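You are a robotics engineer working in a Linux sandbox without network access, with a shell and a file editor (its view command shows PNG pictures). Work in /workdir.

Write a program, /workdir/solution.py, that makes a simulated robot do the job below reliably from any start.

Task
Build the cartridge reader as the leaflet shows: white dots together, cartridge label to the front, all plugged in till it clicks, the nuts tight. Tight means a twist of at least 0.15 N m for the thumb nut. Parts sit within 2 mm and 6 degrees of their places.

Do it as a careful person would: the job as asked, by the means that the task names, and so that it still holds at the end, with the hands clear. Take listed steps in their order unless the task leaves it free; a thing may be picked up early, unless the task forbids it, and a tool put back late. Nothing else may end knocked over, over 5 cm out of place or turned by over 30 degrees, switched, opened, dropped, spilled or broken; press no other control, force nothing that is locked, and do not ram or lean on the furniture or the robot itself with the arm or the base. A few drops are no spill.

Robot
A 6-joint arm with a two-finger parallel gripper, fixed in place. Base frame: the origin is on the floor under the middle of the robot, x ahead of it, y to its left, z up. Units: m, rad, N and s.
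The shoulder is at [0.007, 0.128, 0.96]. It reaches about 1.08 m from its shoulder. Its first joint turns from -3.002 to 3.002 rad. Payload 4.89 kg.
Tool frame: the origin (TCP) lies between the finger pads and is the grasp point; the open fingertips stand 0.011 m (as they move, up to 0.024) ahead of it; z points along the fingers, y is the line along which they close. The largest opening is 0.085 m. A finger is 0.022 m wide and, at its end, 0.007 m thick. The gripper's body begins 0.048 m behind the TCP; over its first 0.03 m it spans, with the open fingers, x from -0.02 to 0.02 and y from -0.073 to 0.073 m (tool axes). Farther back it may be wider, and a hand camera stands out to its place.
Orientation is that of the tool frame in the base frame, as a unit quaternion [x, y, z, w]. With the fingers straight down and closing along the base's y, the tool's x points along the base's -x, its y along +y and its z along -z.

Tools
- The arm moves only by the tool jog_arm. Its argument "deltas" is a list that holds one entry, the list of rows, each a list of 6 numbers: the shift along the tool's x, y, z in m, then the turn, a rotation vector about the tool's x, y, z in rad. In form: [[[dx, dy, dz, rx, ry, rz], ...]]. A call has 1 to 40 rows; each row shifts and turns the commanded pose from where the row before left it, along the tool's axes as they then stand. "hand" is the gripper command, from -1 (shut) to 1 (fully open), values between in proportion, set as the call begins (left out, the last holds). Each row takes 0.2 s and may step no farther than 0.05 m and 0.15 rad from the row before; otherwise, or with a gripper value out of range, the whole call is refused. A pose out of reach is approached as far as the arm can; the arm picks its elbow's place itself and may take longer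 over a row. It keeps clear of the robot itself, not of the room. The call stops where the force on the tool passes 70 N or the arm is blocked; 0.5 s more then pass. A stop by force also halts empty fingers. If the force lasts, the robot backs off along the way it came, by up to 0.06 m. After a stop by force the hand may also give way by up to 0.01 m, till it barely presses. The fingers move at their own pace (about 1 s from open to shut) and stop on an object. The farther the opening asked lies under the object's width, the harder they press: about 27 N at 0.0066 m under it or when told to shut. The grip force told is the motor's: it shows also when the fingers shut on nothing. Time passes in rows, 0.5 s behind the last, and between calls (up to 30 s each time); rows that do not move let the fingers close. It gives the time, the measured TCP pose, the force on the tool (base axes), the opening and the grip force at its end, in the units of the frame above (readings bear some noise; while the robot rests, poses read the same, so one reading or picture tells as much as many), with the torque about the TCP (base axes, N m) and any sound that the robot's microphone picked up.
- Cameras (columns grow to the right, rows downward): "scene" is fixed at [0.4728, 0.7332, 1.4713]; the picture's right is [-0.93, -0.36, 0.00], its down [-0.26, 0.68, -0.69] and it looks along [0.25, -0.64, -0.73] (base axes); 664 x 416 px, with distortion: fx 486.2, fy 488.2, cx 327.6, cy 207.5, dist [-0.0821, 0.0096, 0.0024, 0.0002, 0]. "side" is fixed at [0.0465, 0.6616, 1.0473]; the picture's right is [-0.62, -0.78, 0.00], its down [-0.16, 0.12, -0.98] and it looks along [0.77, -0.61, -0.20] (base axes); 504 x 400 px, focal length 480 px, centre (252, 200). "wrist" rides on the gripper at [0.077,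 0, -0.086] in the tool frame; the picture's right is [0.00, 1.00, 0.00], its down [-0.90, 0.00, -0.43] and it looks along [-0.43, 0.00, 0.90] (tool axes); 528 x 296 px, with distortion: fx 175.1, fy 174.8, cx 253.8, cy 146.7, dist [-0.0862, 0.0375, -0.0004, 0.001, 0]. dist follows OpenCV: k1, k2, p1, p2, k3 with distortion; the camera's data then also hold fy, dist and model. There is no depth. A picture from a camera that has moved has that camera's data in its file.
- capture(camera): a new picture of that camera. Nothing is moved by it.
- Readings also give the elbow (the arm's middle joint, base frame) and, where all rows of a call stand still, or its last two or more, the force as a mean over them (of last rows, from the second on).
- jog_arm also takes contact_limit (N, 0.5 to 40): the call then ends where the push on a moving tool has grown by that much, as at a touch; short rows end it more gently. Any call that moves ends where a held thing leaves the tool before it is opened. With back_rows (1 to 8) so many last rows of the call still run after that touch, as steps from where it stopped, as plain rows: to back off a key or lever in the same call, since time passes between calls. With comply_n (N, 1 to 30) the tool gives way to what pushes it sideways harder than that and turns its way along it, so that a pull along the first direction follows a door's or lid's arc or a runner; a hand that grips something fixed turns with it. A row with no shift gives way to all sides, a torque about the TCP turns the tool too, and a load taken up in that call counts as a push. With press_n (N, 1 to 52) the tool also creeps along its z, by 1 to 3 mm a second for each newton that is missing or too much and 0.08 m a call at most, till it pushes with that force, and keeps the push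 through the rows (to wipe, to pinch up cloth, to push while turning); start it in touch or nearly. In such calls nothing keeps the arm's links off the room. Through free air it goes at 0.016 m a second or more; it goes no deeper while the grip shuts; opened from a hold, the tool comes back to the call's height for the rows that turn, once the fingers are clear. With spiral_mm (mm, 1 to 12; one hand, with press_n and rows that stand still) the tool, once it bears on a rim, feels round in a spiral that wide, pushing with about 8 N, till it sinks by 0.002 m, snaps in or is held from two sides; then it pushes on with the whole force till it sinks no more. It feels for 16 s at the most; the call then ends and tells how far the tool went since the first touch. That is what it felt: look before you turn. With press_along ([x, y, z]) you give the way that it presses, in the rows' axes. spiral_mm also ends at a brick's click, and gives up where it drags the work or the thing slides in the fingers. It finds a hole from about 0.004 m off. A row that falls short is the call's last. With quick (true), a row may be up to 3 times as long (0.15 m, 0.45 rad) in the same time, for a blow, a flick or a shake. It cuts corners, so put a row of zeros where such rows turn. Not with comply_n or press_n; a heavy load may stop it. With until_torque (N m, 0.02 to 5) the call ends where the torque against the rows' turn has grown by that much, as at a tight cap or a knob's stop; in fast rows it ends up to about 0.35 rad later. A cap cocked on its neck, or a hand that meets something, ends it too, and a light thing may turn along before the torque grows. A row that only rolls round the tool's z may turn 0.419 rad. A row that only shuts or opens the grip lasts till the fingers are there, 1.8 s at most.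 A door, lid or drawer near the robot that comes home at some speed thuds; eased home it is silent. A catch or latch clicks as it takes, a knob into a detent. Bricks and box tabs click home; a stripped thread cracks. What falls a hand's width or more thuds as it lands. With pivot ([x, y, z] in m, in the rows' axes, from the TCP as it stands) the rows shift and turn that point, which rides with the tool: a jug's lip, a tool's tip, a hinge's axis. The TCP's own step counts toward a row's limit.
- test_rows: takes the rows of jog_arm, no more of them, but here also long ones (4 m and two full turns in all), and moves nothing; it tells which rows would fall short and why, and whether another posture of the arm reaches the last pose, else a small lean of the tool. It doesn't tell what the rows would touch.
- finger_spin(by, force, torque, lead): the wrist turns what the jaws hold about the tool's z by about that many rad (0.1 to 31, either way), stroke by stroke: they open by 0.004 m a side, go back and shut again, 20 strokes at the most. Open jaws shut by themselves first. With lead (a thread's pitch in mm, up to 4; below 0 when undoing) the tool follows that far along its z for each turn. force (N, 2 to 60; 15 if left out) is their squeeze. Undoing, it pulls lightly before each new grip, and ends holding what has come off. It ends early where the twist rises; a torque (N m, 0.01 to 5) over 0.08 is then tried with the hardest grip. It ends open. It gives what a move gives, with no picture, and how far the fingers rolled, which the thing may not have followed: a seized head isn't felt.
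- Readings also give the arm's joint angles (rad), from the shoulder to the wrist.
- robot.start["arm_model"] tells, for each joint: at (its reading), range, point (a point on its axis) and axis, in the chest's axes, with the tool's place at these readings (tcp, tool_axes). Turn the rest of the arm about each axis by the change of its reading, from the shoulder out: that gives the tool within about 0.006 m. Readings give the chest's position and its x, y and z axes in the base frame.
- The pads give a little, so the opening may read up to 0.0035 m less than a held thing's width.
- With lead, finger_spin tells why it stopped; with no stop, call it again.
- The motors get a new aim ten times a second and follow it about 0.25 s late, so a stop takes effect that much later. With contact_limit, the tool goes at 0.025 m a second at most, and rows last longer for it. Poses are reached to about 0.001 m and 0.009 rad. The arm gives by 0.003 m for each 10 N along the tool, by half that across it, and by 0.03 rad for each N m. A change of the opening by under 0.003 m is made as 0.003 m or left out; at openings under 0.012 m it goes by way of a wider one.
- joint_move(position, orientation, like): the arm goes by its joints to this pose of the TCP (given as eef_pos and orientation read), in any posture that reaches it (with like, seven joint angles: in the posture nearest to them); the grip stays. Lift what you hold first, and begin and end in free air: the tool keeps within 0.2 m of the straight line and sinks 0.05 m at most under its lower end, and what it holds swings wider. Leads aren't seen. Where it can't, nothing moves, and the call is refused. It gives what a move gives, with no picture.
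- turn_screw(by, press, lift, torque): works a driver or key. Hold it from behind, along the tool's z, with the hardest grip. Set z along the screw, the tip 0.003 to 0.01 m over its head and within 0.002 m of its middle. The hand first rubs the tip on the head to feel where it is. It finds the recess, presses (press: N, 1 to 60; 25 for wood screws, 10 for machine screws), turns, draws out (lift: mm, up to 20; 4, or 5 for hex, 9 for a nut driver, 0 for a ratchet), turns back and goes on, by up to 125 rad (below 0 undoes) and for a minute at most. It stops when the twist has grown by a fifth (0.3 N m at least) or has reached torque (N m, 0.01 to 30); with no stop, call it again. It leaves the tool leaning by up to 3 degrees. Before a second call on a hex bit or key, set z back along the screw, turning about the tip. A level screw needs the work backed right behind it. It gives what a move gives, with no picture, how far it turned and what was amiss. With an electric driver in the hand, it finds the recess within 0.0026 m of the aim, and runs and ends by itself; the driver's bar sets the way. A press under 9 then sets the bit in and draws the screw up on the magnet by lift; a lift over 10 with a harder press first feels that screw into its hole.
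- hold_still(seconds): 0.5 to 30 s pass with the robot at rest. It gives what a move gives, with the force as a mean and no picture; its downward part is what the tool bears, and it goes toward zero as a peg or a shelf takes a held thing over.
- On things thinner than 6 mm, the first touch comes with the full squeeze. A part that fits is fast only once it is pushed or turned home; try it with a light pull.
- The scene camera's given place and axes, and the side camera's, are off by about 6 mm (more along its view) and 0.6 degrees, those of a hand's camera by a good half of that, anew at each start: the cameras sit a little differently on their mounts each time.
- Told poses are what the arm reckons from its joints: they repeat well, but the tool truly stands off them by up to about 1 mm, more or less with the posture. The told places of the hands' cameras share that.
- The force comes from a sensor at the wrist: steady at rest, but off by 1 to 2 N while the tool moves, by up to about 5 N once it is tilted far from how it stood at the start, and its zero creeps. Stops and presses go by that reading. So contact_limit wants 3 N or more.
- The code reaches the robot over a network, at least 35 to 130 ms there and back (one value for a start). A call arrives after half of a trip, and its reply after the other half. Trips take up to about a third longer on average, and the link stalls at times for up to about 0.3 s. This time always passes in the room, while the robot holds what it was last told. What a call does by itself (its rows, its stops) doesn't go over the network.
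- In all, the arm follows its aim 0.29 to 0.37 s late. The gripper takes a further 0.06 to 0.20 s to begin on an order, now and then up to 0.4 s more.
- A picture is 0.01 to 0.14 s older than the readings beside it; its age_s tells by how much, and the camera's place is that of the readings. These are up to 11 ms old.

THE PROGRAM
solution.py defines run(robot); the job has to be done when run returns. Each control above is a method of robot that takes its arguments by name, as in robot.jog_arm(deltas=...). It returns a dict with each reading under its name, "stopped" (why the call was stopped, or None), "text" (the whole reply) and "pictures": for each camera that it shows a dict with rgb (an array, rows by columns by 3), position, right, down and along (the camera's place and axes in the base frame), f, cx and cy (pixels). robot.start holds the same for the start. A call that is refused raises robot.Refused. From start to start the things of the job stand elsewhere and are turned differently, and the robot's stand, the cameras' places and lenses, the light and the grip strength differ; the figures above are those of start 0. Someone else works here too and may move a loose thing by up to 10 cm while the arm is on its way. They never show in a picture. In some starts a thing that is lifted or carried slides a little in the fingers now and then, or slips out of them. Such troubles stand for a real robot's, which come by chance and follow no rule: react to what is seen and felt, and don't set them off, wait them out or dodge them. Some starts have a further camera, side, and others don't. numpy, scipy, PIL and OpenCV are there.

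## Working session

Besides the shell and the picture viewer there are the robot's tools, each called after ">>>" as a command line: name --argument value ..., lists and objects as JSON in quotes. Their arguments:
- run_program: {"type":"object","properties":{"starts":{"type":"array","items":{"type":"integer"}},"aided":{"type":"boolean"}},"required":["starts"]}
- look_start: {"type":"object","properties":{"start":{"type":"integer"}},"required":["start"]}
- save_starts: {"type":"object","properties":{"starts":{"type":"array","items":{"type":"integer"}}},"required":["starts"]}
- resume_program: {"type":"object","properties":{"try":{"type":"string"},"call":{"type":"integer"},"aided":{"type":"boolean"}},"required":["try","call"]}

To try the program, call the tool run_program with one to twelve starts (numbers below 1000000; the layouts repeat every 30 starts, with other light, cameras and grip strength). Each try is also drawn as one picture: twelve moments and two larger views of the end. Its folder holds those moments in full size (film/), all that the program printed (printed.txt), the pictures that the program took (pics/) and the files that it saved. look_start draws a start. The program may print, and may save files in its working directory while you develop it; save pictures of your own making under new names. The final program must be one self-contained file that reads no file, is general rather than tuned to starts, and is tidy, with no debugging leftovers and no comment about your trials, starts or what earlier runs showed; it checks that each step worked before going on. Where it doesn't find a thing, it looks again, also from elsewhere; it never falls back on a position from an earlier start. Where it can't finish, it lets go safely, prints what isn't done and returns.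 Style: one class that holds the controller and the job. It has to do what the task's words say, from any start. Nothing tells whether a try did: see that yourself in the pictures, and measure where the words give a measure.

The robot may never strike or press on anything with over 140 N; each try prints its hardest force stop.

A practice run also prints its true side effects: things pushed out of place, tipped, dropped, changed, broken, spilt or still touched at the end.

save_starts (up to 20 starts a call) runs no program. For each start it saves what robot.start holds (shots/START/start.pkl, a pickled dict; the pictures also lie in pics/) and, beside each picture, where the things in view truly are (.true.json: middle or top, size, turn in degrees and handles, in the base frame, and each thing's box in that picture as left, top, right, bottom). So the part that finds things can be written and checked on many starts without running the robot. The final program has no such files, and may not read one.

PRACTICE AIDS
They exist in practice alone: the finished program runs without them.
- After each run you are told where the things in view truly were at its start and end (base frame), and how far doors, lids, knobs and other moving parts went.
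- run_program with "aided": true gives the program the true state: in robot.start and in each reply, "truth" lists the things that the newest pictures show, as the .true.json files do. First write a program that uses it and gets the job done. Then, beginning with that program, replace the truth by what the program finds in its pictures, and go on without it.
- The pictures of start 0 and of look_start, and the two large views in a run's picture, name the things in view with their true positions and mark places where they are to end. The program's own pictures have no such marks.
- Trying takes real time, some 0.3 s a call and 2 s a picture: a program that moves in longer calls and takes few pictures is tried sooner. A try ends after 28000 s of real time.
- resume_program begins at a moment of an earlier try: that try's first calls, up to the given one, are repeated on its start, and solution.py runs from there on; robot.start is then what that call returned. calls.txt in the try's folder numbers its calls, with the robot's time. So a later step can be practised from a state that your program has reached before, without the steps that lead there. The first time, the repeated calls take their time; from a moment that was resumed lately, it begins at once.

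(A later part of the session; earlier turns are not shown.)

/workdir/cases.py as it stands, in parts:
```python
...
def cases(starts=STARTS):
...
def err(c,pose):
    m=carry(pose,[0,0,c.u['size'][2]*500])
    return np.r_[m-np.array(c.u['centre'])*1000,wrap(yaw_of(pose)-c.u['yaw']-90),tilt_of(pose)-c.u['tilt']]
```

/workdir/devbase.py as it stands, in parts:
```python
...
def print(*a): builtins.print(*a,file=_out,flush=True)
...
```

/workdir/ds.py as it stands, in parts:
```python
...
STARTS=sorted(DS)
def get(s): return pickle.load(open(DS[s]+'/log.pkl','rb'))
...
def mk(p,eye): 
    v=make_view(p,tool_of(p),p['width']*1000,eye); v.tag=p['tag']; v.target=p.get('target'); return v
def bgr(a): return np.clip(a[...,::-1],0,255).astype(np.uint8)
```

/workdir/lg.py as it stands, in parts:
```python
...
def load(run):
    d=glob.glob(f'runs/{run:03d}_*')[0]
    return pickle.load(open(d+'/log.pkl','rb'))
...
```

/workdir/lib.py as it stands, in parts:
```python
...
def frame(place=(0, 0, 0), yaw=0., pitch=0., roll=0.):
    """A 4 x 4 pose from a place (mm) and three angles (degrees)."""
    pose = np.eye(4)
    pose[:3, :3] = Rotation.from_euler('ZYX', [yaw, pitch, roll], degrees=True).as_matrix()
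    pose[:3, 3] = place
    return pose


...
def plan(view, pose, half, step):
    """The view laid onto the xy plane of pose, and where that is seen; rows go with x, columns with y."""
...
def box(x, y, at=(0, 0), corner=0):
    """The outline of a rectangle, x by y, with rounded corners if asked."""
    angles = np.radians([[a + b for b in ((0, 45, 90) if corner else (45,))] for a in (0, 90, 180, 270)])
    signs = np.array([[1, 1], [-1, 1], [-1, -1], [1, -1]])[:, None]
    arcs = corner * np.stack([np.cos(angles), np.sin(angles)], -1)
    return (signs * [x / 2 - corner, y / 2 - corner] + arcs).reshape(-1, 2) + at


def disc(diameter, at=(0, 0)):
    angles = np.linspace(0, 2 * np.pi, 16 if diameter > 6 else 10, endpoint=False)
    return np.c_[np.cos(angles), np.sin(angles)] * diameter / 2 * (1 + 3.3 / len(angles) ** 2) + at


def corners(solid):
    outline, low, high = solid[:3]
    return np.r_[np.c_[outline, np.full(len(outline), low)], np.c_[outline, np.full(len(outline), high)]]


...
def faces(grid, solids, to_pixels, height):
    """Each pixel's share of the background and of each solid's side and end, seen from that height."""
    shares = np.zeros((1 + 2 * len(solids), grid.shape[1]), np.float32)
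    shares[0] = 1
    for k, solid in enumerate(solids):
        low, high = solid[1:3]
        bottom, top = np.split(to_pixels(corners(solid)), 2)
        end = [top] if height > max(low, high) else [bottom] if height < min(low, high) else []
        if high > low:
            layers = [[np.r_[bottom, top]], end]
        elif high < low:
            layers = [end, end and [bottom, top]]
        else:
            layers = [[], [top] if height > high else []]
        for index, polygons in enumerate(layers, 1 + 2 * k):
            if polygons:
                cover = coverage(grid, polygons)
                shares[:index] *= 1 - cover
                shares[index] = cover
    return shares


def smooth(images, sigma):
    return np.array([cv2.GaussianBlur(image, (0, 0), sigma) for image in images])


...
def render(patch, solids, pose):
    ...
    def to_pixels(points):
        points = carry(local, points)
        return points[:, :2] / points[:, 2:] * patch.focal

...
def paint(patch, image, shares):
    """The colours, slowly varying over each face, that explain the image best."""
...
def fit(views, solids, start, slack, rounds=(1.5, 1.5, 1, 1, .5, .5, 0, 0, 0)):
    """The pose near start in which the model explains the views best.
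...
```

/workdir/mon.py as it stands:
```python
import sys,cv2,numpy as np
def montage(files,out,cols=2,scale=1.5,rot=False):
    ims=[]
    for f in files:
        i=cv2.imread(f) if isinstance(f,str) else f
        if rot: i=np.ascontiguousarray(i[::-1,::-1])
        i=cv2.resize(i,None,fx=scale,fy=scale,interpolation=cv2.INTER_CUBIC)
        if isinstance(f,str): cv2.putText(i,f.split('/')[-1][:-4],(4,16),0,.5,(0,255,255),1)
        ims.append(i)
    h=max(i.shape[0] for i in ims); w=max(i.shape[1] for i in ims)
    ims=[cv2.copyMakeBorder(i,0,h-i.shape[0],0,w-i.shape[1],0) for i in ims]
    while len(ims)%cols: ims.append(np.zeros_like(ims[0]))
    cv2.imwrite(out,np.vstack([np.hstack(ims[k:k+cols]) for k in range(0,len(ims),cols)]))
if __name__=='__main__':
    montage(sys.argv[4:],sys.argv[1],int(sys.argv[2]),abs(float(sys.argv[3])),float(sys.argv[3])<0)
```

```bash
cd /workdir && for f in models.py cases.py ds.py t3.py t4.py devbase.py e.py; do echo "=== $f"; cat $f; done
```

```text
=== models.py
from lib import *
def mk_models(**o):
    g=lambda k,d:o.get(k,d)
    return dict(
 spacer=[(disc(g('sd',13)),0,g('sh',10)),(disc(g('sb',5.5)),g('sh',10),0)],
 chip=[(box(g('cw',15.6),g('cl',36)),g('cz0',4),g('cz1',8)),(box(g('ctw',4),g('ctl',20),(0,g('cty',-2))),g('cz1',8),g('cz1',8)),(disc(g('cd',4.4),(0,g('cdy',14))),g('cz1',8),g('cz1',8))],
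 controller=[(box(g('kpw',17),g('kpl',38)),g('kz',4.5),g('kz0',8)),(box(g('kw',18),g('kl',45),(0,g('ky',.5))),g('kz0',8),g('kz1',9.6)),(disc(g('kd',4.4),(0,g('kdy',18))),g('kz1',9.6),g('kz1',9.6)),(box(g('km',7),g('km',7),(0,g('kmy',2))),g('kz1',9.6),g('kmz',10.6)),(box(g('kuw',8),g('kul',8),(0,g('kuy',-19))),g('kz1',9.6),g('kuz',13))],
 display=[(box(g('dpw',24),g('dpl',30)),g('dz',4.5),g('dz0',8)),(box(g('dw',27),g('dl',42)),g('dz0',8),g('dz1',9.6)),(disc(g('dd',4.4),(0,g('ddy',17.5))),g('dz1',9.6),g('dz1',9.6)),(box(g('dsw',21),g('dsl',32),(0,g('dsy',-2))),g('dz1',9.6),g('dsz',12))],
 nut=[(disc(g('nd',20)),g('nz0',0),g('nz1',9)),(disc(g('nhd',10)),g('nz1',9),g('nz2',12)),(disc(g('nb',5)),g('nz2',12),0)],
 knob=[(disc(g('bd',20)),0,g('bh',15))],
 cartridge=[(box(g('gw',9),g('gl',52)),g('gz0',6),g('gh',58)),(box(g('gmw',3),g('gml',16),(g('gmx',-2),0)),g('gh',58),g('gh',58))],
 cover=[(box(g('vw',18),g('vl',62),(40,0)),g('vz0',24),g('vz1',34)),(box(g('viw',10),g('vil',54),(40,0)),g('vz1',34),g('vz0',24))],
 base=[(box(g('aw',126),g('al',172),corner=g('ac',8)),0,g('ah',10)),(box(g('asw',6),g('asl',70),(g('asx',-59),0)),g('ah',10),g('ah',10))])
KIND={'spacer':'spacer','memory chip':'chip','controller module':'controller','display module':'display','thumb nut':'nut','menu knob':'knob','game cartridge':'cartridge','clear cover':'cover'}
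=== cases.py
from ds import *
from models import *
EY=pickle.load(open('eyes.pkl','rb'))
def cases(starts=STARTS):
    out=[]
    for s in starts:
        L=get(s); V=[mk(p,EY[s][0]) for p in L]
        b=L[0]['base']*1000
        out.append(SimpleNamespace(s=s,kind='base',views=V[15:18],pose=frame([b[0],b[1],744]),u=dict(centre=[b[0]/1000,b[1]/1000,.749],size=[0,0,.01],tilt=0,yaw=-90)))
        for i in range(18,len(V),3):
            u=V[i].target; k=KIND[u['name']]
            tr=[t for t in L[i+2]['truth'] if t['name']==u['name']]; u=min(tr,key=lambda t:np.linalg.norm(np.subtract(t['centre'],u['centre'])))
            c=np.array(u['centre'])*1000
            out.append(SimpleNamespace(s=s,kind=k,views=V[i:i+3],u=u,pose=frame(c-[0,0,u['size'][2]*500],u['yaw']+90)))
    return out
def show(r,size=150):
    o=[]
    for p in r.patches:
        for im in (p.rgb,p.drawn):
            a=bgr(im.transpose(1,2,0)).copy(); a[p.free==0]//=2; k=size/max(a.shape[:2]); a=cv2.resize(a,None,fx=k,fy=k,interpolation=cv2.INTER_CUBIC)[::-1,::-1]
            o.append(cv2.copyMakeBorder(a,0,size-a.shape[0],0,size-a.shape[1],0))
    return o
def err(c,pose):
    m=carry(pose,[0,0,c.u['size'][2]*500])
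    return np.r_[m-np.array(c.u['centre'])*1000,wrap(yaw_of(pose)-c.u['yaw']-90),tilt_of(pose)-c.u['tilt']]
=== ds.py
import pickle,glob,numpy as np,cv2
from mon import montage
DS={int(d.split('start')[1]):d for d in glob.glob('runs/017_*')+glob.glob('runs/018_*')}
STARTS=sorted(DS)
def get(s): return pickle.load(open(DS[s]+'/log.pkl','rb'))
from lib import *
def tool_of(p):
    T=np.eye(4);T[:3,:3]=Rotation.from_quat(p['quat']).as_matrix();T[:3,3]=np.array(p['eef'])*1000;return T
def mk(p,eye): 
    v=make_view(p,tool_of(p),p['width']*1000,eye); v.tag=p['tag']; v.target=p.get('target'); return v
def bgr(a): return np.clip(a[...,::-1],0,255).astype(np.uint8)
=== t3.py
from ds import *
import time
out={}
for s in STARTS:
    L=get(s); eye=np.zeros(9); V=[mk(p,eye) for p in L[7:15]]
    u=[u for u in L[0]['all'] if 'reader board' in u['name']][0]
    pose=frame([u['centre'][0]*1000,u['centre'][1]*1000,753],u['yaw']+90)
    t=time.process_time()
    for reach,sel in ((12,[0,2,4,5,6,7]),(8,range(8)),(3,range(8)),(2,range(8))):
        M=[m for k in sel for m in board_marks(V[k],pose,reach)]
        pri=np.array([5,5,5,.5,.5,.5,1,1,1.])
        def f(x): return np.r_[np.concatenate([project(v,carry(nudged(pose,x[9:]),pt),x[:9])-px for v,pt,px in M]),.15*x[:9]/pri]
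        r=least_squares(f,np.r_[eye,np.zeros(6)],loss='soft_l1',f_scale=.3)
        eye[:]=r.x[:9];pose=nudged(pose,r.x[9:])
    print(s,len(M),'rms %.2f'%np.sqrt(np.mean(r.fun[:-9]**2)),np.round(eye,2),np.round(pose[:3,3]-[u['centre'][0]*1000,u['centre'][1]*1000,0],1),'%.1f %.1f|%d'%(wrap(yaw_of(pose)-u['yaw']-90),tilt_of(pose),u['tilt']),'%.1fs'%(time.process_time()-t))
    out[s]=eye.copy(),pose
pickle.dump(out,open('eyes.pkl','wb'))
im=bgr(V[0].rgb).copy(); im[V[0].free==0]+=np.uint8([0,0,80]); cv2.imwrite('v/a.png',cv2.resize(im,None,fx=2,fy=2))
=== t4.py
from cases import *
import time
M=mk_models(); ims=[]
for c in cases([1,14]):
    t=time.process_time()
    r=fit(c.views,M[c.kind],c.pose,[3,3,3,15,15,0 if c.kind in('spacer','nut','knob') else 5])
    print(c.s,c.kind,np.round(err(c,r.pose),1),c.u['tilt'],np.round(r.misfit,2),'%.2fs'%(time.process_time()-t)); ims+=show(r)
montage(ims,'v/a.png',12,1)
=== devbase.py
import numpy as np, pickle, builtins
_out=open('out.txt','w')
def print(*a): builtins.print(*a,file=_out,flush=True)
from scipy.spatial.transform import Rotation as Rot
def down(yaw,tilt=0):
    R=np.array([[-1,0,0],[0,1,0],[0,0,-1.]])
    return Rot.from_euler('z',yaw).as_matrix()@R@Rot.from_euler('y',tilt).as_matrix()
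CAM=np.array([.077,0,-.086])
class C:
    def __init__(s,r):
        s.r=r; s.last=r.start; s.log=[]; s.p,s.R=s.pose(); s.truth=r.start.get('truth')
    def pose(s): return np.array(s.last['eef_pos']),Rot.from_quat(s.last['orientation']).as_matrix()
    def go(s,p,R=None,step=.04,still=0,show=False,**k):
        p=np.array(p,float)
        if R is None: R=s.R
        p0,R0=s.p,s.R
        rv=Rot.from_matrix(R0.T@R).as_rotvec()
        n=int(max(1,np.ceil(np.linalg.norm(p-p0)/step),np.ceil(np.linalg.norm(rv)/.14)))
        rows=[];Rc=R0
        for i in range(n):
            rows.append(list(Rc.T@(p-p0)/n)+list(rv/n)); Rc=Rc@Rot.from_rotvec(rv/n).as_matrix()
        rows+=[[0]*6]*still
        for i in range(0,len(rows),40):
            s.last=s.r.jog_arm(deltas=[rows[i:i+40]],**k)
            if s.last['stopped']: break
        s.p,s.R=p,R
        if s.last['stopped'] or 'press_n' in k: s.p=s.pose()[0]
        if show or s.last['stopped']: s.show(np.round(p*1000,1))
        return s.last
    def show(s,tag=''):
        l=s.last
        print(tag,'t',l['time'],np.round(np.array(l['eef_pos'])*1000,1),l['orientation'],'F',l['ft_force'],'T',l['wrist_torque'],'w',l['width'],l['grip_force'],
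          [x[:28] if x.startswith('stopped in row') and 'by as much' in x else x for x in l['text'].split('\n') if x.split(':')[0] not in ('mean force','time','eef_pos','orientation','ft_force','wrist_torque','width','grip_force','joint angles','elbow','chest position','chest axes','joints allow a turn about the tool\'s z of')])
    def hand(s,w,n=1,show=False):
        s.last=s.r.jog_arm(deltas=[[[0]*6]*n],hand=float(np.clip(w/.085*2-1,-1,1)))
        if show: s.show('hand %.4f'%w)
    def cap(s,tag='',c='wrist'):
        o=s.r.capture(camera=c); p=o['pictures'][c]
        p.update(tag=tag,eef=s.last['eef_pos'],quat=s.last['orientation'],width=s.last['width'],truth=o.get('truth'),q=s.last['joint angles']); s.log.append(p); return p
    def view(s,X,yaw,ang,tilt,d,tag=''):
        """camera at distance d from X, seeing it ang from vertical"""
        R=down(yaw,tilt); h=np.array([np.cos(yaw),np.sin(yaw),0])
        cam=np.array(X)-h*d*np.sin(ang)+np.array([0,0,d*np.cos(ang)])
        s.go(cam-R@CAM,R,still=1); return s.cap(tag)
    def save(s): pickle.dump(s.log,open('log.pkl','wb'))
    def jog(s,rows,tag='',**k):
        s.last=s.r.jog_arm(deltas=[rows],**k); s.p=s.pose()[0]; s.show(tag); return s.last
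    def press(s,n,tag='press',rows=5,**k): return s.jog([[0]*6]*rows,tag,press_n=n,**k)
    def sync(s,p,R):
        s.last=s.r.joint_move(position=list(map(float,p)),orientation=list(map(float,Rot.from_matrix(R).as_quat())),like=s.last['joint angles']); s.p=np.array(p,float);s.R=R
    def turn(s,p,yaw):
        y0=np.arctan2(-s.R[0,1],s.R[1,1])
        if abs(yaw-y0)>2.5: s.go((s.p+p)/2,down((y0+yaw)/2))
        s.go(p,down(yaw))
    def pick(s,x,y,ztip,yaw,w,tag):
        s.hand(w+.014); s.turn(np.array([x,y,.87]),yaw)
        z=ztip+tip(w)
        s.go([x,y,z+.015],still=1); s.go([x,y,z],step=.005,still=1); s.cap(tag+' at')
        s.hand(0,show=True); s.cap(tag+' grip'); s.go([x,y,z+.02],step=.01); s.go([x,y,.88]); s.show('lift'); s.cap(tag+' lift')
def tip(w): return np.interp(w,[0,.015,.025,.035,.045,.06,.085],[.024,.024,.0235,.0227,.0214,.0184,.0115])
rad=np.radians
B=np.array([.7842,.1362,0])
=== e.py
import cv2
def wrap(a): return (a+np.pi)%(2*np.pi)-np.pi
def reach(p,R):
    w=p-R[:,2]*.242
    return np.hypot(w[0]-.06,w[1])<.905
def look(c,X,yaw,ang,tilt,z,tag):
    R=down(yaw,tilt); h=np.array([np.cos(yaw),np.sin(yaw),0]); X=np.array(X,float)
    cz=z+(R@CAM)[2]
    cam=X-h*(cz-X[2])*np.tan(ang); cam[2]=cz
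    p=cam-R@CAM
    while not reach(p,R): p[:2]-=.005*p[:2]/np.linalg.norm(p[:2])
    y0=np.arctan2(-c.R[0,1],c.R[1,1])
    if abs(yaw-y0)>2.5: c.go((c.p+p)/2,down((y0+yaw)/2))
    c.go(p,R,step=.05,still=1)
    if c.last['stopped']: c.sync(c.pose()[0]+[0,0,.003],R)
    return c.cap(tag)
def run(robot):
    c=C(robot)
    c.sync([.60,.09,1.10],down(0,rad(-8))); p=c.cap('lookout')
    T=p['truth']+[t for t in robot.start['truth']]
    b=np.array([t for t in T if 'game' in t['name']][0]['centre'])+[.05,.262,0]; b[2]=.744
    for dx,dy in [(-.16,.24),(-.16,-.02),(-.16,-.28),(-.02,-.28),(-.02,-.02),(-.02,.24)]:
        T=T+look(c,b+[dx,dy,0],0,0,0,.90,'survey')['truth']
    U=[]
    for t in T:
        if not any(u['name']==t['name'] and np.allclose(u['centre'],t['centre'],atol=.002) for u in U): U.append(t)
    for u in U: print(u)
    of=lambda n:sorted([u for u in U if n in u['name']],key=lambda u:-u['tilt'])
    X=np.array(of('reader board')[0]['centre']); X[2]=.753
    for yaw,ang,tilt,z in [(-90,15,0,.84),(-45,40,-30,.86),(0,15,0,.84),(45,40,-30,.86),(90,15,0,.84),(160,15,0,.84),(80,10,0,.90),(-130,15,0,.84)]:
        look(c,X,rad(yaw),rad(ang),rad(tilt),z,'board')
    for yaw in (-90,0,90): look(c,b+[0,0,.01],rad(yaw),rad(12),0,.85,'base')
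    L=of('spacer')[:2]+of('chip')[:1]+of('contr')+of('displ')+of('nut')[:1]+of('knob')+of('game')+of('cover')
    L.sort(key=lambda u:-u['centre'][1])
    for u in L:
        X=np.array(u['centre']); a=(u['yaw']+90)%180-90
        if 'cover' in u['name']: X[:2]+=.02*np.array([np.cos(rad(u['yaw']+90)),np.sin(rad(u['yaw']+90))])
        if u['size'][0]==u['size'][1]: a=-90 if X[1]>b[1] else 90
        o=a-90*np.sign(a+.1)
        for yaw,ang in [(o,0),(o,33),(a,25)]:
            look(c,X,rad(yaw),rad(ang),0,.85 if 'cover' in u['name'] or 'game' in u['name'] else .825,u['name'])['target']=u
    c.log[0]['all']=U; c.log[0]['base']=b
    c.save()
```

```bash
cd /workdir && export OPENBLAS_NUM_THREADS=1 && python - <<'E'
s=open('lib.py').read()
old=s[s.index("        low, high = solid[1:3]\n"):s.index("        for index, polygons in enumerate(layers")]
new='''        low, high = solid[1:3]
        bottom, top = np.split(to_pixels(corners(solid)), 2)
        if high > low:
            layers = [[np.r_[bottom, top]], [top] if height > high else [bottom] if height < low else []]
        elif height < low:
            layers = []
        else:
            layers = [[bottom], [bottom, top]] if high < low else [[], [top]]
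'''
s=s.replace(old,new)
open('lib.py','w').write(s)
E
python t4.py; python -c "
import cv2;a=cv2.imread('v/a.png');print(a.shape)"
```

```text
1 base [ 0.5  0.9  0.2 -0.1  0.7] 0 [0.03 0.03 0.02] 0.30s
1 display [0.  0.8 0.1 0.5 4. ] 0 [0.25 0.26 0.17] 0.12s
1 controller [ 0.   0.4 -0.1  0.3 -0.7] 9 [0.24 0.43 0.3 ] 0.14s
1 chip [ 0.3  1.  -0.1 -0.3  4.8] 0 [0.43 0.42 0.44] 0.08s
1 spacer [ 0.9  1.1 -0.1 -0.4 -7.9] 32 [0.42 0.52 0.51] 0.06s
1 spacer [  0.4   1.   -0.8  -0.1 -13.1] 20 [0.37 0.54 0.4 ] 0.06s
1 nut [ 0.8  1.2  2.4 -0.3  6.6] 0 [0.2  0.37 0.46] 0.08s
1 cover [ 1.1  0.4 -0.1 -0.9  0.6] 2 [0.12 0.16 0.17] 0.08s
1 cartridge [ 0.2  1.  -0.1 -0.2  1.1] 0 [0.19 0.51 0.27] 0.08s
1 knob [0.6 0.9 0.3 0.  3.1] 0 [0.05 0.16 0.08] 0.05s
14 base [ 0.4  1.4 -0.2  0.1  0.7] 0 [0.04 0.04 0.04] 0.30s
14 display [ 0.   0.8 -0.4  1.1 -2. ] 10 [0.34 0.34 0.21] 0.11s
14 controller [-0.1  1.5 -0.2  0.4  0.4] 15 [0.2  0.46 0.2 ] 0.12s
14 chip [-0.   1.4  0.8 -0.2  3.1] 0 [0.43 0.41 0.48] 0.07s
14 spacer [ 0.5  0.8 -0.8 -0.   4.3] 0 [0.3  0.41 0.28] 0.06s
14 spacer [ 0.3  1.1 -0.6 -0.   1.8] 0 [0.26 0.47 0.25] 0.05s
14 nut [0.7 1.6 1.7 0.1 5.9] 0 [0.23 0.42 0.47] 0.08s
14 cover [ 0.7  1.3 -0.3  0.5  1.9] 0 [0.14 0.3  0.16] 0.08s
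14 cartridge [ 0.1  1.8 -0.7  0.1  1.3] 0 [0.23 0.54 0.27] 0.07s
14 knob [ 0.6  1.3 -0.2 -0.   3. ] 0 [0.09 0.18 0.14] 0.04s
(1500, 1800, 3)
```

View /workdir/v/a.png

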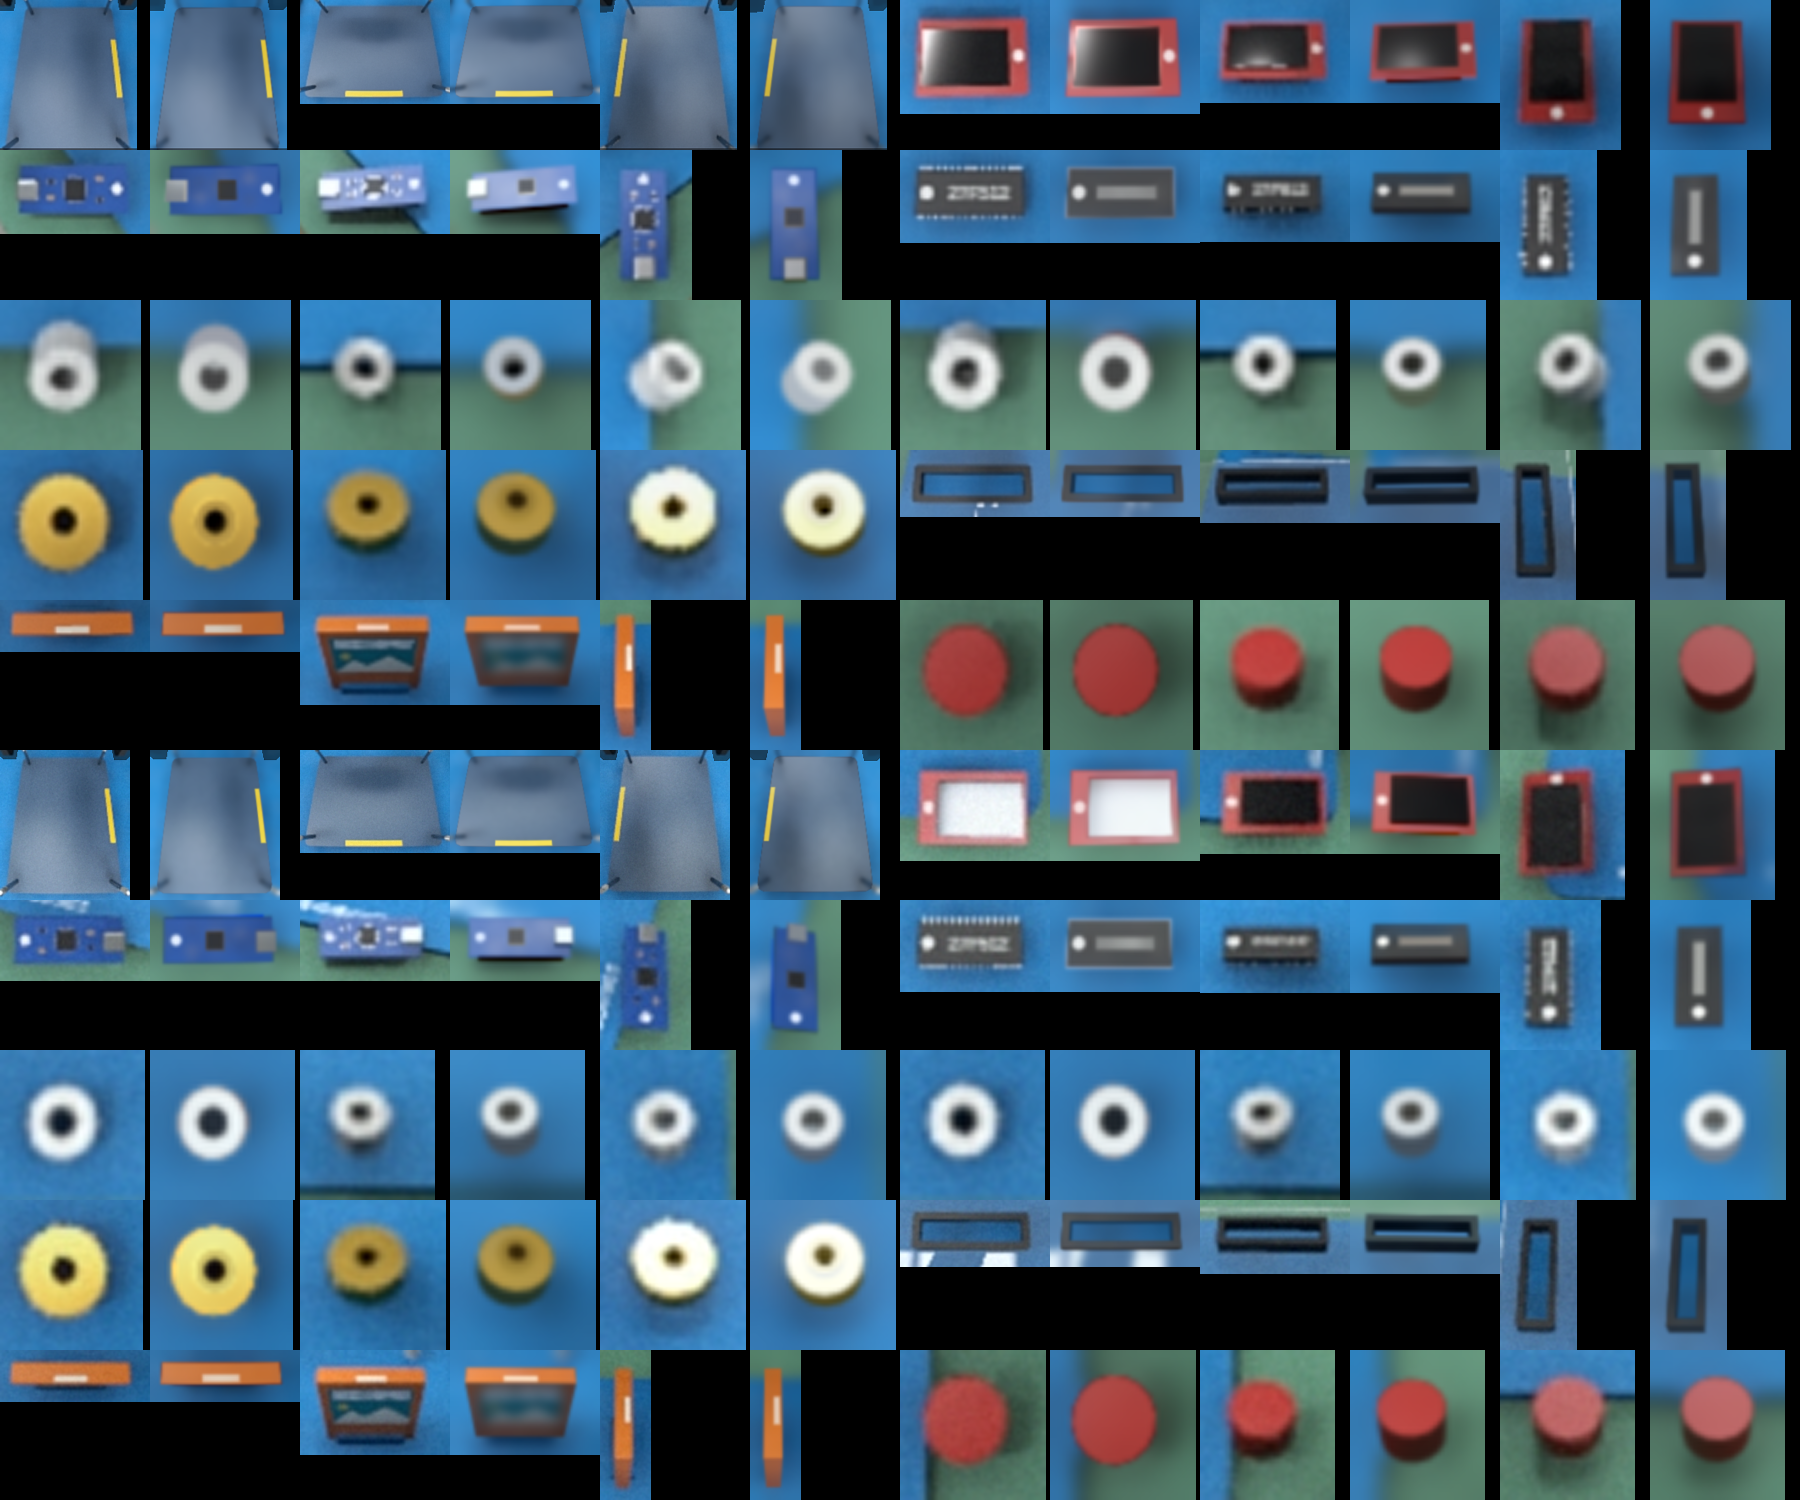

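```bash
cd /workdir && export OPENBLAS_NUM_THREADS=1 && cat > models.py <<'E'
from lib import *
D=dict(
 spacer=dict(d=13,h=10,b=5.5),
 chip=dict(w=13.5,l=36,z0=3,z1=8,tw=4,tl=20,ty=-2,d=4.4,dy=14,pw=16,pl=32,pz0=1,pz1=5),
 controller=dict(pw=17,pl=38,z=3,z0=8,w=18,l=45,y=.5,z1=9.6,d=4.4,dy=18,m=7,my=2,mz=10.6,uw=8,ul=8,uy=-19,uz=13),
 display=dict(pw=24,pl=30,z=4.5,z0=8,w=27,l=42,z1=9.6,d=4.4,dy=17.5,sw=21,sl=32,sy=-2,sz=12),
 nut=dict(d=20,z0=4,z1=12,b=5,bz=0),
 knob=dict(d=20,h=15,z0=0),
 cartridge=dict(w=9,l=52,z0=6,h=58,mw=3,ml=16,mx=-2),
 cover=dict(w=18,l=62,z0=24,z1=34,iw=10,il=54,iz=24),
 base=dict(w=126,l=172,c=8,h=10,sw=6,sl=70,sx=-59,z0=0))
try: D.update(__import__('json').load(open('dims.json')))
except FileNotFoundError: pass
def model(k,d=None):
    p=SimpleNamespace(**(d or D[k]))
    if k=='spacer': return [(disc(p.d),0,p.h),(disc(p.b),p.h,0)]
    if k=='chip': return [(box(p.pw,p.pl),p.pz0,p.pz1),(box(p.w,p.l),p.z0,p.z1),(box(p.tw,p.tl,(0,p.ty)),p.z1,p.z1),(disc(p.d,(0,p.dy)),p.z1,p.z1)]
    if k=='controller': return [(box(p.pw,p.pl),p.z,p.z0),(box(p.w,p.l,(0,p.y)),p.z0,p.z1),(disc(p.d,(0,p.dy)),p.z1,p.z1),(box(p.m,p.m,(0,p.my)),p.z1,p.mz),(box(p.uw,p.ul,(0,p.uy)),p.z1,p.uz)]
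    if k=='display': return [(box(p.pw,p.pl),p.z,p.z0),(box(p.w,p.l),p.z0,p.z1),(disc(p.d,(0,p.dy)),p.z1,p.z1),(box(p.sw,p.sl,(0,p.sy)),p.z1,p.sz)]
    if k=='nut': return [(disc(p.d),p.z0,p.z1),(disc(p.b),p.z1,p.bz)]
    if k=='knob': return [(disc(p.d),p.z0,p.h)]
    if k=='cartridge': return [(box(p.w,p.l),p.z0,p.h),(box(p.mw,p.ml,(p.mx,0)),p.h,p.h)]
    if k=='cover': return [(box(p.w,p.l,(40,0)),p.z0,p.z1),(box(p.iw,p.il,(40,0)),p.z1,p.iz)]
    if k=='base': return [(box(p.w,p.l,corner=p.c),p.z0,p.h),(box(p.sw,p.sl,(p.sx,0)),p.h,p.h)]
def mk_models(): return {k:model(k) for k in D}
KIND={'spacer':'spacer','memory chip':'chip','controller module':'controller','display module':'display','thumb nut':'nut','menu knob':'knob','game cartridge':'cartridge','clear cover':'cover'}
E
cat > t5.py <<'E'
from cases import *
import sys,json
CS=cases()
def cost(P,m):
    t=0
    for patches,pose in P:
        for p in patches:
            sh=smooth(render(p,m,pose),.7); f,_=paint(p,p.rgb,sh)
            t+=(np.log1p(((p.rgb-np.einsum('kij,kcij->cij',sh,f))**2).sum(0)/900)*p.free).sum()
    return t
for k in sys.argv[1:]:
    cs=[c for c in CS if c.kind==k and c.u['tilt']<1]
    if k=='base': cs=cs[:5]
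    d=dict(D[k]); rnd=k in('spacer','nut','knob')
    print(k,len(cs),sorted(set(round(c.pose[2,3],1) for c in cs)))
    for c in cs:
        if k!='cartridge': c.pose[2,3]=744 if c.pose[2,3]>742 else 740
    for it in range(5):
        P=[]
        for c in cs:
            r=fit(c.views,model(k,d),c.pose,[3,3,0,0,0,0 if rnd else 5],rounds=(1,.5,0,0)); c.pose=r.pose; P.append((r.patches,r.pose))
        c0=cost(P,model(k,d))
        for key in d:
            for st in ((.8,.3) if it<3 else (.3,.1)):
                for sg in (1,-1):
                    moved=False
                    for n in range(4):
                        e=dict(d);e[key]+=sg*st; c1=cost(P,model(k,e))
                        if c1<c0-.5: d,c0,moved=e,c1,True
                        else: break
                    if moved: break
        print(k,round(c0),{a:round(b,1) for a,b in d.items()},flush=True)
    json.dump({a:round(b,1) for a,b in d.items()},open(f'dims_{k}.json','w'))
E
(timeout 560 python t5.py spacer nut knob chip cartridge cover > a.txt 2>&1 &) ; timeout 560 python t5.py controller display base > b.txt 2>&1; cat a.txt b.txt
```

```text
spacer 22 [np.float64(740.0), np.float64(744.0)]
spacer 8865 {'d': 13, 'h': 9.7, 'b': 5.5}
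spacer 8754 {'d': 13.3, 'h': 9.7, 'b': 5.5}
spacer 8769 {'d': 13.3, 'h': 9.4, 'b': 5.5}
spacer 8673 {'d': 13.2, 'h': 9.5, 'b': 5.4}
spacer 8661 {'d': 13.2, 'h': 9.5, 'b': 5.4}
nut 16 [np.float64(744.0)]
nut 9416 {'d': 21.3, 'z0': 3.5, 'z1': 11.5, 'b': 5.5, 'bz': 1.9}
nut 9327 {'d': 21.3, 'z0': 3.5, 'z1': 11.5, 'b': 5.5, 'bz': 1.6}
nut 9326 {'d': 21.3, 'z0': 3.5, 'z1': 11.5, 'b': 5.5, 'bz': 1.6}
nut 9323 {'d': 21.3, 'z0': 3.4, 'z1': 11.4, 'b': 5.5, 'bz': 1.6}
nut 9327 {'d': 21.3, 'z0': 3.4, 'z1': 11.4, 'b': 5.5, 'bz': 1.6}
knob 15 [np.float64(739.5), np.float64(743.5)]
knob 5153 {'d': 19.7, 'h': 14.2, 'z0': 0.3}
knob 5006 {'d': 19.7, 'h': 14.2, 'z0': 0.3}
knob 5001 {'d': 19.7, 'h': 14.2, 'z0': 0.3}
knob 5000 {'d': 19.7, 'h': 14.2, 'z0': 0.2}
knob 4999 {'d': 19.7, 'h': 14.2, 'z0': 0.2}
chip 10 [np.float64(744.0)]
chip 8865 {'w': 13.5, 'l': 36, 'z0': 3.5, 'z1': 8, 'tw': 4.5, 'tl': 22.4, 'ty': -3.3, 'd': 4.4, 'dy': 14.3, 'pw': 16, 'pl': 34.7, 'pz0': -0.6, 'pz1': 5}
chip 8520 {'w': 13.5, 'l': 36, 'z0': 4.6, 'z1': 8, 'tw': 4.5, 'tl': 20.8, 'ty': -3.3, 'd': 4.4, 'dy': 14.3, 'pw': 16, 'pl': 35.0, 'pz0': -0.9, 'pz1': 5.3}
chip 8513 {'w': 13.5, 'l': 36, 'z0': 4.6, 'z1': 8, 'tw': 4.8, 'tl': 20.8, 'ty': -3.3, 'd': 4.4, 'dy': 14.3, 'pw': 16, 'pl': 35.0, 'pz0': -0.9, 'pz1': 5.3}
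chip 8486 {'w': 13.4, 'l': 36.2, 'z0': 4.6, 'z1': 8, 'tw': 4.7, 'tl': 20.9, 'ty': -3.2, 'd': 4.4, 'dy': 14.3, 'pw': 16, 'pl': 35.0, 'pz0': -0.9, 'pz1': 5.1}
chip 8461 {'w': 13.4, 'l': 36.2, 'z0': 4.6, 'z1': 8, 'tw': 4.7, 'tl': 21.0, 'ty': -3.2, 'd': 4.4, 'dy': 14.3, 'pw': 16, 'pl': 35.0, 'pz0': -0.6, 'pz1': 5.1}
cartridge 16 [np.float64(744.0)]
cartridge 28800 {'w': 8.7, 'l': 51.5, 'z0': 5.2, 'h': 57.7, 'mw': 2.7, 'ml': 14.1, 'mx': -2.3}
cartridge 28272 {'w': 8.7, 'l': 51.5, 'z0': 5.2, 'h': 57.7, 'mw': 2.7, 'ml': 14.1, 'mx': -2.3}
cartridge 28291 {'w': 8.7, 'l': 51.5, 'z0': 5.2, 'h': 57.7, 'mw': 2.7, 'ml': 14.1, 'mx': -2.3}
cartridge 28195 {'w': 8.7, 'l': 51.5, 'z0': 5.2, 'h': 57.6, 'mw': 2.8, 'ml': 14.2, 'mx': -2.3}
cartridge 28187 {'w': 8.7, 'l': 51.5, 'z0': 5.2, 'h': 57.6, 'mw': 2.8, 'ml': 14.2, 'mx': -2.3}
cover 14 [np.float64(744.0)]
cover 14683 {'w': 18.3, 'l': 61.2, 'z0': 24.3, 'z1': 33.7, 'iw': 11.6, 'il': 54.5, 'iz': 25.1}
cover 13604 {'w': 18.6, 'l': 61.2, 'z0': 24.6, 'z1': 33.4, 'iw': 11.6, 'il': 54.2, 'iz': 25.4}
cover 13665 {'w': 18.6, 'l': 61.5, 'z0': 24.6, 'z1': 33.4, 'iw': 11.3, 'il': 54.2, 'iz': 25.4}
cover 13659 {'w': 18.6, 'l': 61.4, 'z0': 24.6, 'z1': 33.3, 'iw': 11.4, 'il': 54.2, 'iz': 25.4}
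cover 13553 {'w': 18.7, 'l': 61.4, 'z0': 24.7, 'z1': 33.2, 'iw': 11.4, 'il': 54.2, 'iz': 25.5}
controller 11 [np.float64(744.5)]
controller 12157 {'pw': 18.1, 'pl': 38.8, 'z': 0.6, 'z0': 8.3, 'w': 18, 'l': 44.2, 'y': 0.2, 'z1': 9.6, 'd': 4.4, 'dy': 18, 'm': 7.3, 'my': 0.9, 'mz': 10.3, 'uw': 6.7, 'ul': 7.5, 'uy': -18.5, 'uz': 12.8}
controller 11416 {'pw': 18.7, 'pl': 41.5, 'z': 0.6, 'z0': 8.0, 'w': 18, 'l': 44.5, 'y': 0.2, 'z1': 9.6, 'd': 4.4, 'dy': 18, 'm': 8.1, 'my': 0.9, 'mz': 10.0, 'uw': 6.4, 'ul': 8.1, 'uy': -18.5, 'uz': 12.5}
controller 11226 {'pw': 18.7, 'pl': 41.5, 'z': 0.6, 'z0': 8.0, 'w': 18, 'l': 44.5, 'y': -0.1, 'z1': 9.6, 'd': 4.4, 'dy': 18, 'm': 8.1, 'my': 0.9, 'mz': 10.0, 'uw': 6.9, 'ul': 8.4, 'uy': -18.5, 'uz': 12.3}
controller 11081 {'pw': 18.7, 'pl': 41.2, 'z': 0.8, 'z0': 8.0, 'w': 18, 'l': 44.5, 'y': 0.0, 'z1': 9.5, 'd': 4.4, 'dy': 17.9, 'm': 8.2, 'my': 0.9, 'mz': 9.8, 'uw': 7.0, 'ul': 8.5, 'uy': -18.5, 'uz': 12.0}
controller 11074 {'pw': 18.7, 'pl': 41.1, 'z': 0.8, 'z0': 7.9, 'w': 18, 'l': 44.5, 'y': 0.0, 'z1': 9.5, 'd': 4.4, 'dy': 17.9, 'm': 8.2, 'my': 0.9, 'mz': 9.8, 'uw': 7.0, 'ul': 8.6, 'uy': -18.5, 'uz': 12.0}
display 9 [np.float64(744.0)]
display 13189 {'pw': 25.6, 'pl': 28.4, 'z': 4.5, 'z0': 9.6, 'w': 27.3, 'l': 42.6, 'z1': 9.6, 'd': 4.1, 'dy': 17.5, 'sw': 19.7, 'sl': 32, 'sy': -2.5, 'sz': 12.3}
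display 11880 {'pw': 25.6, 'pl': 31.3, 'z': 4.5, 'z0': 9.6, 'w': 27.3, 'l': 42.6, 'z1': 9.3, 'd': 4.1, 'dy': 17.5, 'sw': 19.4, 'sl': 32.5, 'sy': -2.8, 'sz': 12.3}
display 11600 {'pw': 25.6, 'pl': 32.9, 'z': 4.5, 'z0': 9.1, 'w': 27.3, 'l': 42.1, 'z1': 9.3, 'd': 4.4, 'dy': 17.5, 'sw': 19.4, 'sl': 32.5, 'sy': -2.8, 'sz': 12.0}
display 11475 {'pw': 25.6, 'pl': 32.6, 'z': 4.5, 'z0': 9.3, 'w': 27.3, 'l': 42.0, 'z1': 9.2, 'd': 4.3, 'dy': 17.4, 'sw': 19.4, 'sl': 32.7, 'sy': -2.8, 'sz': 12.1}
display 11276 {'pw': 25.6, 'pl': 32.3, 'z': 4.5, 'z0': 9.2, 'w': 27.3, 'l': 42.0, 'z1': 9.2, 'd': 4.3, 'dy': 17.4, 'sw': 19.4, 'sl': 32.7, 'sy': -2.8, 'sz': 12.1}
base 5 [np.float64(744.0)]
base 16902 {'w': 126, 'l': 172.8, 'c': 6.7, 'h': 10, 'sw': 6.3, 'sl': 70, 'sx': -59, 'z0': 0}
base 16808 {'w': 126, 'l': 172.0, 'c': 6.4, 'h': 9.7, 'sw': 6.3, 'sl': 70.3, 'sx': -59, 'z0': 0}
base 16747 {'w': 126, 'l': 171.7, 'c': 5.9, 'h': 9.7, 'sw': 6.3, 'sl': 70.3, 'sx': -59, 'z0': 0}
base 16657 {'w': 125.8, 'l': 171.9, 'c': 5.9, 'h': 9.7, 'sw': 6.4, 'sl': 70.3, 'sx': -59, 'z0': 0}
base 16727 {'w': 125.8, 'l': 171.8, 'c': 5.8, 'h': 9.6, 'sw': 6.4, 'sl': 70.4, 'sx': -59, 'z0': 0}
```

```bash
cd /workdir && export OPENBLAS_NUM_THREADS=1 && python - <<'E'
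import json
D=dict(
 spacer=dict(d=13.2,h=9.8,b=5.4),
 nut=dict(d=21.3,z0=3.8,z1=11.8,b=5.5,bz=2),
 knob=dict(d=19.7,h=14.5,z0=0),
 chip={'w': 13.4, 'l': 36.2, 'z0': 4.8, 'z1': 8.2, 'tw': 4.7, 'tl': 21.0, 'ty': -3.2, 'd': 4.4, 'dy': 14.3, 'pw': 16, 'pl': 35.0, 'pz0': 0, 'pz1': 5.3},
 cartridge={'w': 8.7, 'l': 51.5, 'z0': 5.5, 'h': 58, 'mw': 2.8, 'ml': 14.2, 'mx': -2.3},
 cover={'w': 18.6, 'l': 61.4, 'z0': 25, 'z1': 33.6, 'iw': 11.4, 'il': 54.2, 'iz': 25.5},
 controller={'pw': 18, 'pl': 41, 'z': 1, 'z0': 8.2, 'w': 18, 'l': 44.5, 'y': 0.0, 'z1': 9.8, 'd': 4.4, 'dy': 17.9, 'm': 8.2, 'my': 0.9, 'mz': 10.3, 'uw': 7.0, 'ul': 8.6, 'uy': -18.5, 'uz': 12.4},
 display={'pw': 25.6, 'pl': 32.3, 'z': 4.5, 'z0': 8.2, 'w': 27.3, 'l': 42.0, 'z1': 9.6, 'd': 4.3, 'dy': 17.4, 'sw': 19.4, 'sl': 32.7, 'sy': -2.8, 'sz': 12.3},
 base={'w': 126, 'l': 172, 'c': 6, 'h': 10, 'sw': 6.4, 'sl': 70.4, 'sx': -59, 'z0': 0})
json.dump(D,open('dims.json','w'))
E
cat > t4.py <<'E'
from cases import *
import time,collections
M=mk_models(); E=collections.defaultdict(list); base={}
for c in cases():
    r=fit(c.views,M[c.kind],c.pose,[3,3,3,15,15,0 if c.kind in('spacer','nut','knob') else 5],rounds=(1.5,1.5,1,1,.5,.5,0,0,0,0,0,0))
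    e=err(c,r.pose); E[c.kind].append((c.s,c.u['tilt'],e,r.misfit))
bias={s:np.median([e[:2] for k in E for t,_,e,_ in E[k] if t==s],0) for s in STARTS}
np.set_printoptions(linewidth=200,suppress=True,precision=1)
for k in E:
    a=np.array([np.r_[e[:2]-bias[s],e[2:]] for s,t,e,m in E[k]]); print(k,'mean',a.mean(0),'sd',a.std(0),'max',np.abs(a).max(0))
    print('   tilt',[(t,round(t+e[4])) for s,t,e,m in E[k]])
E
python t4.py
```

```text
base mean [0.1 0.3 0.2 0.2 0.6] sd [0.2 0.3 0.3 0.3 0.3] max [0.5 1.  0.6 0.9 1.2]
   tilt [(0, 0), (0, 0), (0, 1), (0, 0), (0, 0), (0, 1), (0, 0), (0, 1), (0, 0), (0, 1), (0, 0), (0, 1), (0, 1), (0, 1), (0, 1), (0, 1)]
display mean [-0.  -0.2 -0.6  0.2  1.3] sd [0.4 0.4 0.8 0.4 3.3] max [0.6 0.7 2.2 0.8 8.1]
   tilt [(0, 3), (10, 14), (0, 3), (14, 11), (10, 7), (13, 12), (0, 4), (10, 3), (10, 13), (0, 8), (10, 10), (0, 3), (0, 3), (0, 2), (0, 2), (0, 1)]
controller mean [ 0.1 -0.1 -0.6  0.6  2.1] sd [0.4 0.5 0.6 0.4 5.2] max [ 0.8  1.5  1.5  1.3 10.3]
   tilt [(9, 8), (0, 7), (0, 4), (0, 4), (0, 5), (0, 5), (8, 10), (0, 5), (15, 12), (0, 5), (0, 4), (0, 2), (15, 6), (0, 9), (15, 5), (0, 5)]
chip mean [-0.  -0.1 -0.2 -0.1  1. ] sd [0.3 0.4 0.6 0.5 3.6] max [0.6 1.2 1.4 0.7 9.2]
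   tilt [(0, 2), (0, 4), (9, 9), (0, 2), (0, 9), (0, 2), (8, 6), (15, 11), (0, 1), (0, 3), (15, 11), (0, 6), (0, 0), (0, 2), (15, 11), (12, 10)]
spacer mean [-0.1 -0.2 -0.4 -0.1 -6.3] sd [ 0.5  0.3  0.6  0.4 22.5] max [ 2.   0.8  1.8  2.  88.7]
   tilt [(32, 29), (20, 8), (0, 1), (30, 28), (22, 15), (0, 3), (0, 4), (0, 2), (0, 2), (0, 5), (90, 4), (0, 3), (0, 2), (0, 2), (0, 4), (0, 7), (0, 6), (0, 3), (0, 5), (30, 23), (0, 3), (0, 3), (0, 3), (30, 1), (22, 2), (34, 14), (90, 1), (0, 3), (0, 1), (0, 1), (0, 3), (0, 5)]
nut mean [ 0.1  0.5 -0.3 -0.   6.5] sd [0.3 0.4 0.6 0.1 2.9] max [ 0.7  1.2  1.4  0.2 16.4]
   tilt [(0, 5), (0, 6), (0, 6), (0, 8), (0, 5), (0, 5), (0, 5), (0, 8), (0, 7), (0, 16), (0, 7), (0, 4), (0, 6), (0, 3), (0, 5), (0, 7)]
cover mean [ 0.3 -0.2 -1.   0.1  1.3] sd [0.5 0.3 1.  0.4 1.2] max [1.5 1.1 2.8 0.7 4.6]
   tilt [(2, 4), (0, 1), (0, 0), (0, 1), (0, 0), (0, 2), (0, 3), (0, 1), (0, 1), (0, 5), (0, 2), (0, 0), (0, 1), (2, 2), (0, 0), (0, 2)]
cartridge mean [-0.5  0.5 -0.5  0.1  1.9] sd [0.3 0.2 0.6 0.3 0.5] max [1.1 1.  2.1 0.9 2.8]
   tilt [(0, 1), (0, 2), (0, 2), (0, 2), (0, 1), (0, 2), (0, 2), (0, 3), (0, 2), (0, 3), (0, 2), (0, 2), (0, 1), (0, 1), (0, 2), (0, 2)]
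knob mean [ 0.  -0.2  0.3 -0.   3.7] sd [0.4 0.3 0.6 0.2 1.1] max [0.9 0.7 1.5 0.6 5. ]
   tilt [(0, 4), (0, 2), (0, 4), (0, 4), (0, 4), (0, 5), (0, 4), (0, 3), (0, 3), (14, 14), (0, 5), (0, 3), (0, 5), (0, 4), (0, 4), (0, 5)]
```

```bash
cd /workdir && export OPENBLAS_NUM_THREADS=1
cat > t6.py <<'E'
from ds import *
EY=pickle.load(open('eyes.pkl','rb'))
def top_view(views,pose,half,step=1.):
    ims=[];ws=[]
    for v in views:
        im,seen=plan(v,pose,half,step)
        n=np.array(im.shape[:2])//2; x,y=np.mgrid[-n[0]:n[0]+1,-n[1]:n[1]+1]*step
        c=np.linalg.solve(pose,v.told[:,3])
        ws.append(seen*((x-c[0])**2+(y-c[1])**2+c[2]**2)**-4.); ims.append(im)
    ws=np.array(ws); return (np.array(ims)*ws[...,None]).sum(0)/(ws.sum(0)[...,None]+1e-40)
if __name__=='__main__':
  out=[]
  for s in STARTS[:8]:
    L=get(s); V=[mk(p,EY[s][0]) for p in L[1:7]]; b=L[0]['base']*1000
    out.append(bgr(top_view(V,frame([b[0],b[1],752]),(240,440)))[::-1,::-1])
  montage(out,'v/a.png',2,1)
E
python t6.py; python - <<'E'
import sys; sys.path.insert(0,'/workdir')
from ds import *
ims=[bgr(get(s)[0]['rgb']) for s in STARTS[:9]]
montage(ims,'v/b.png',3,1)
E
```

```text
(no output)
```

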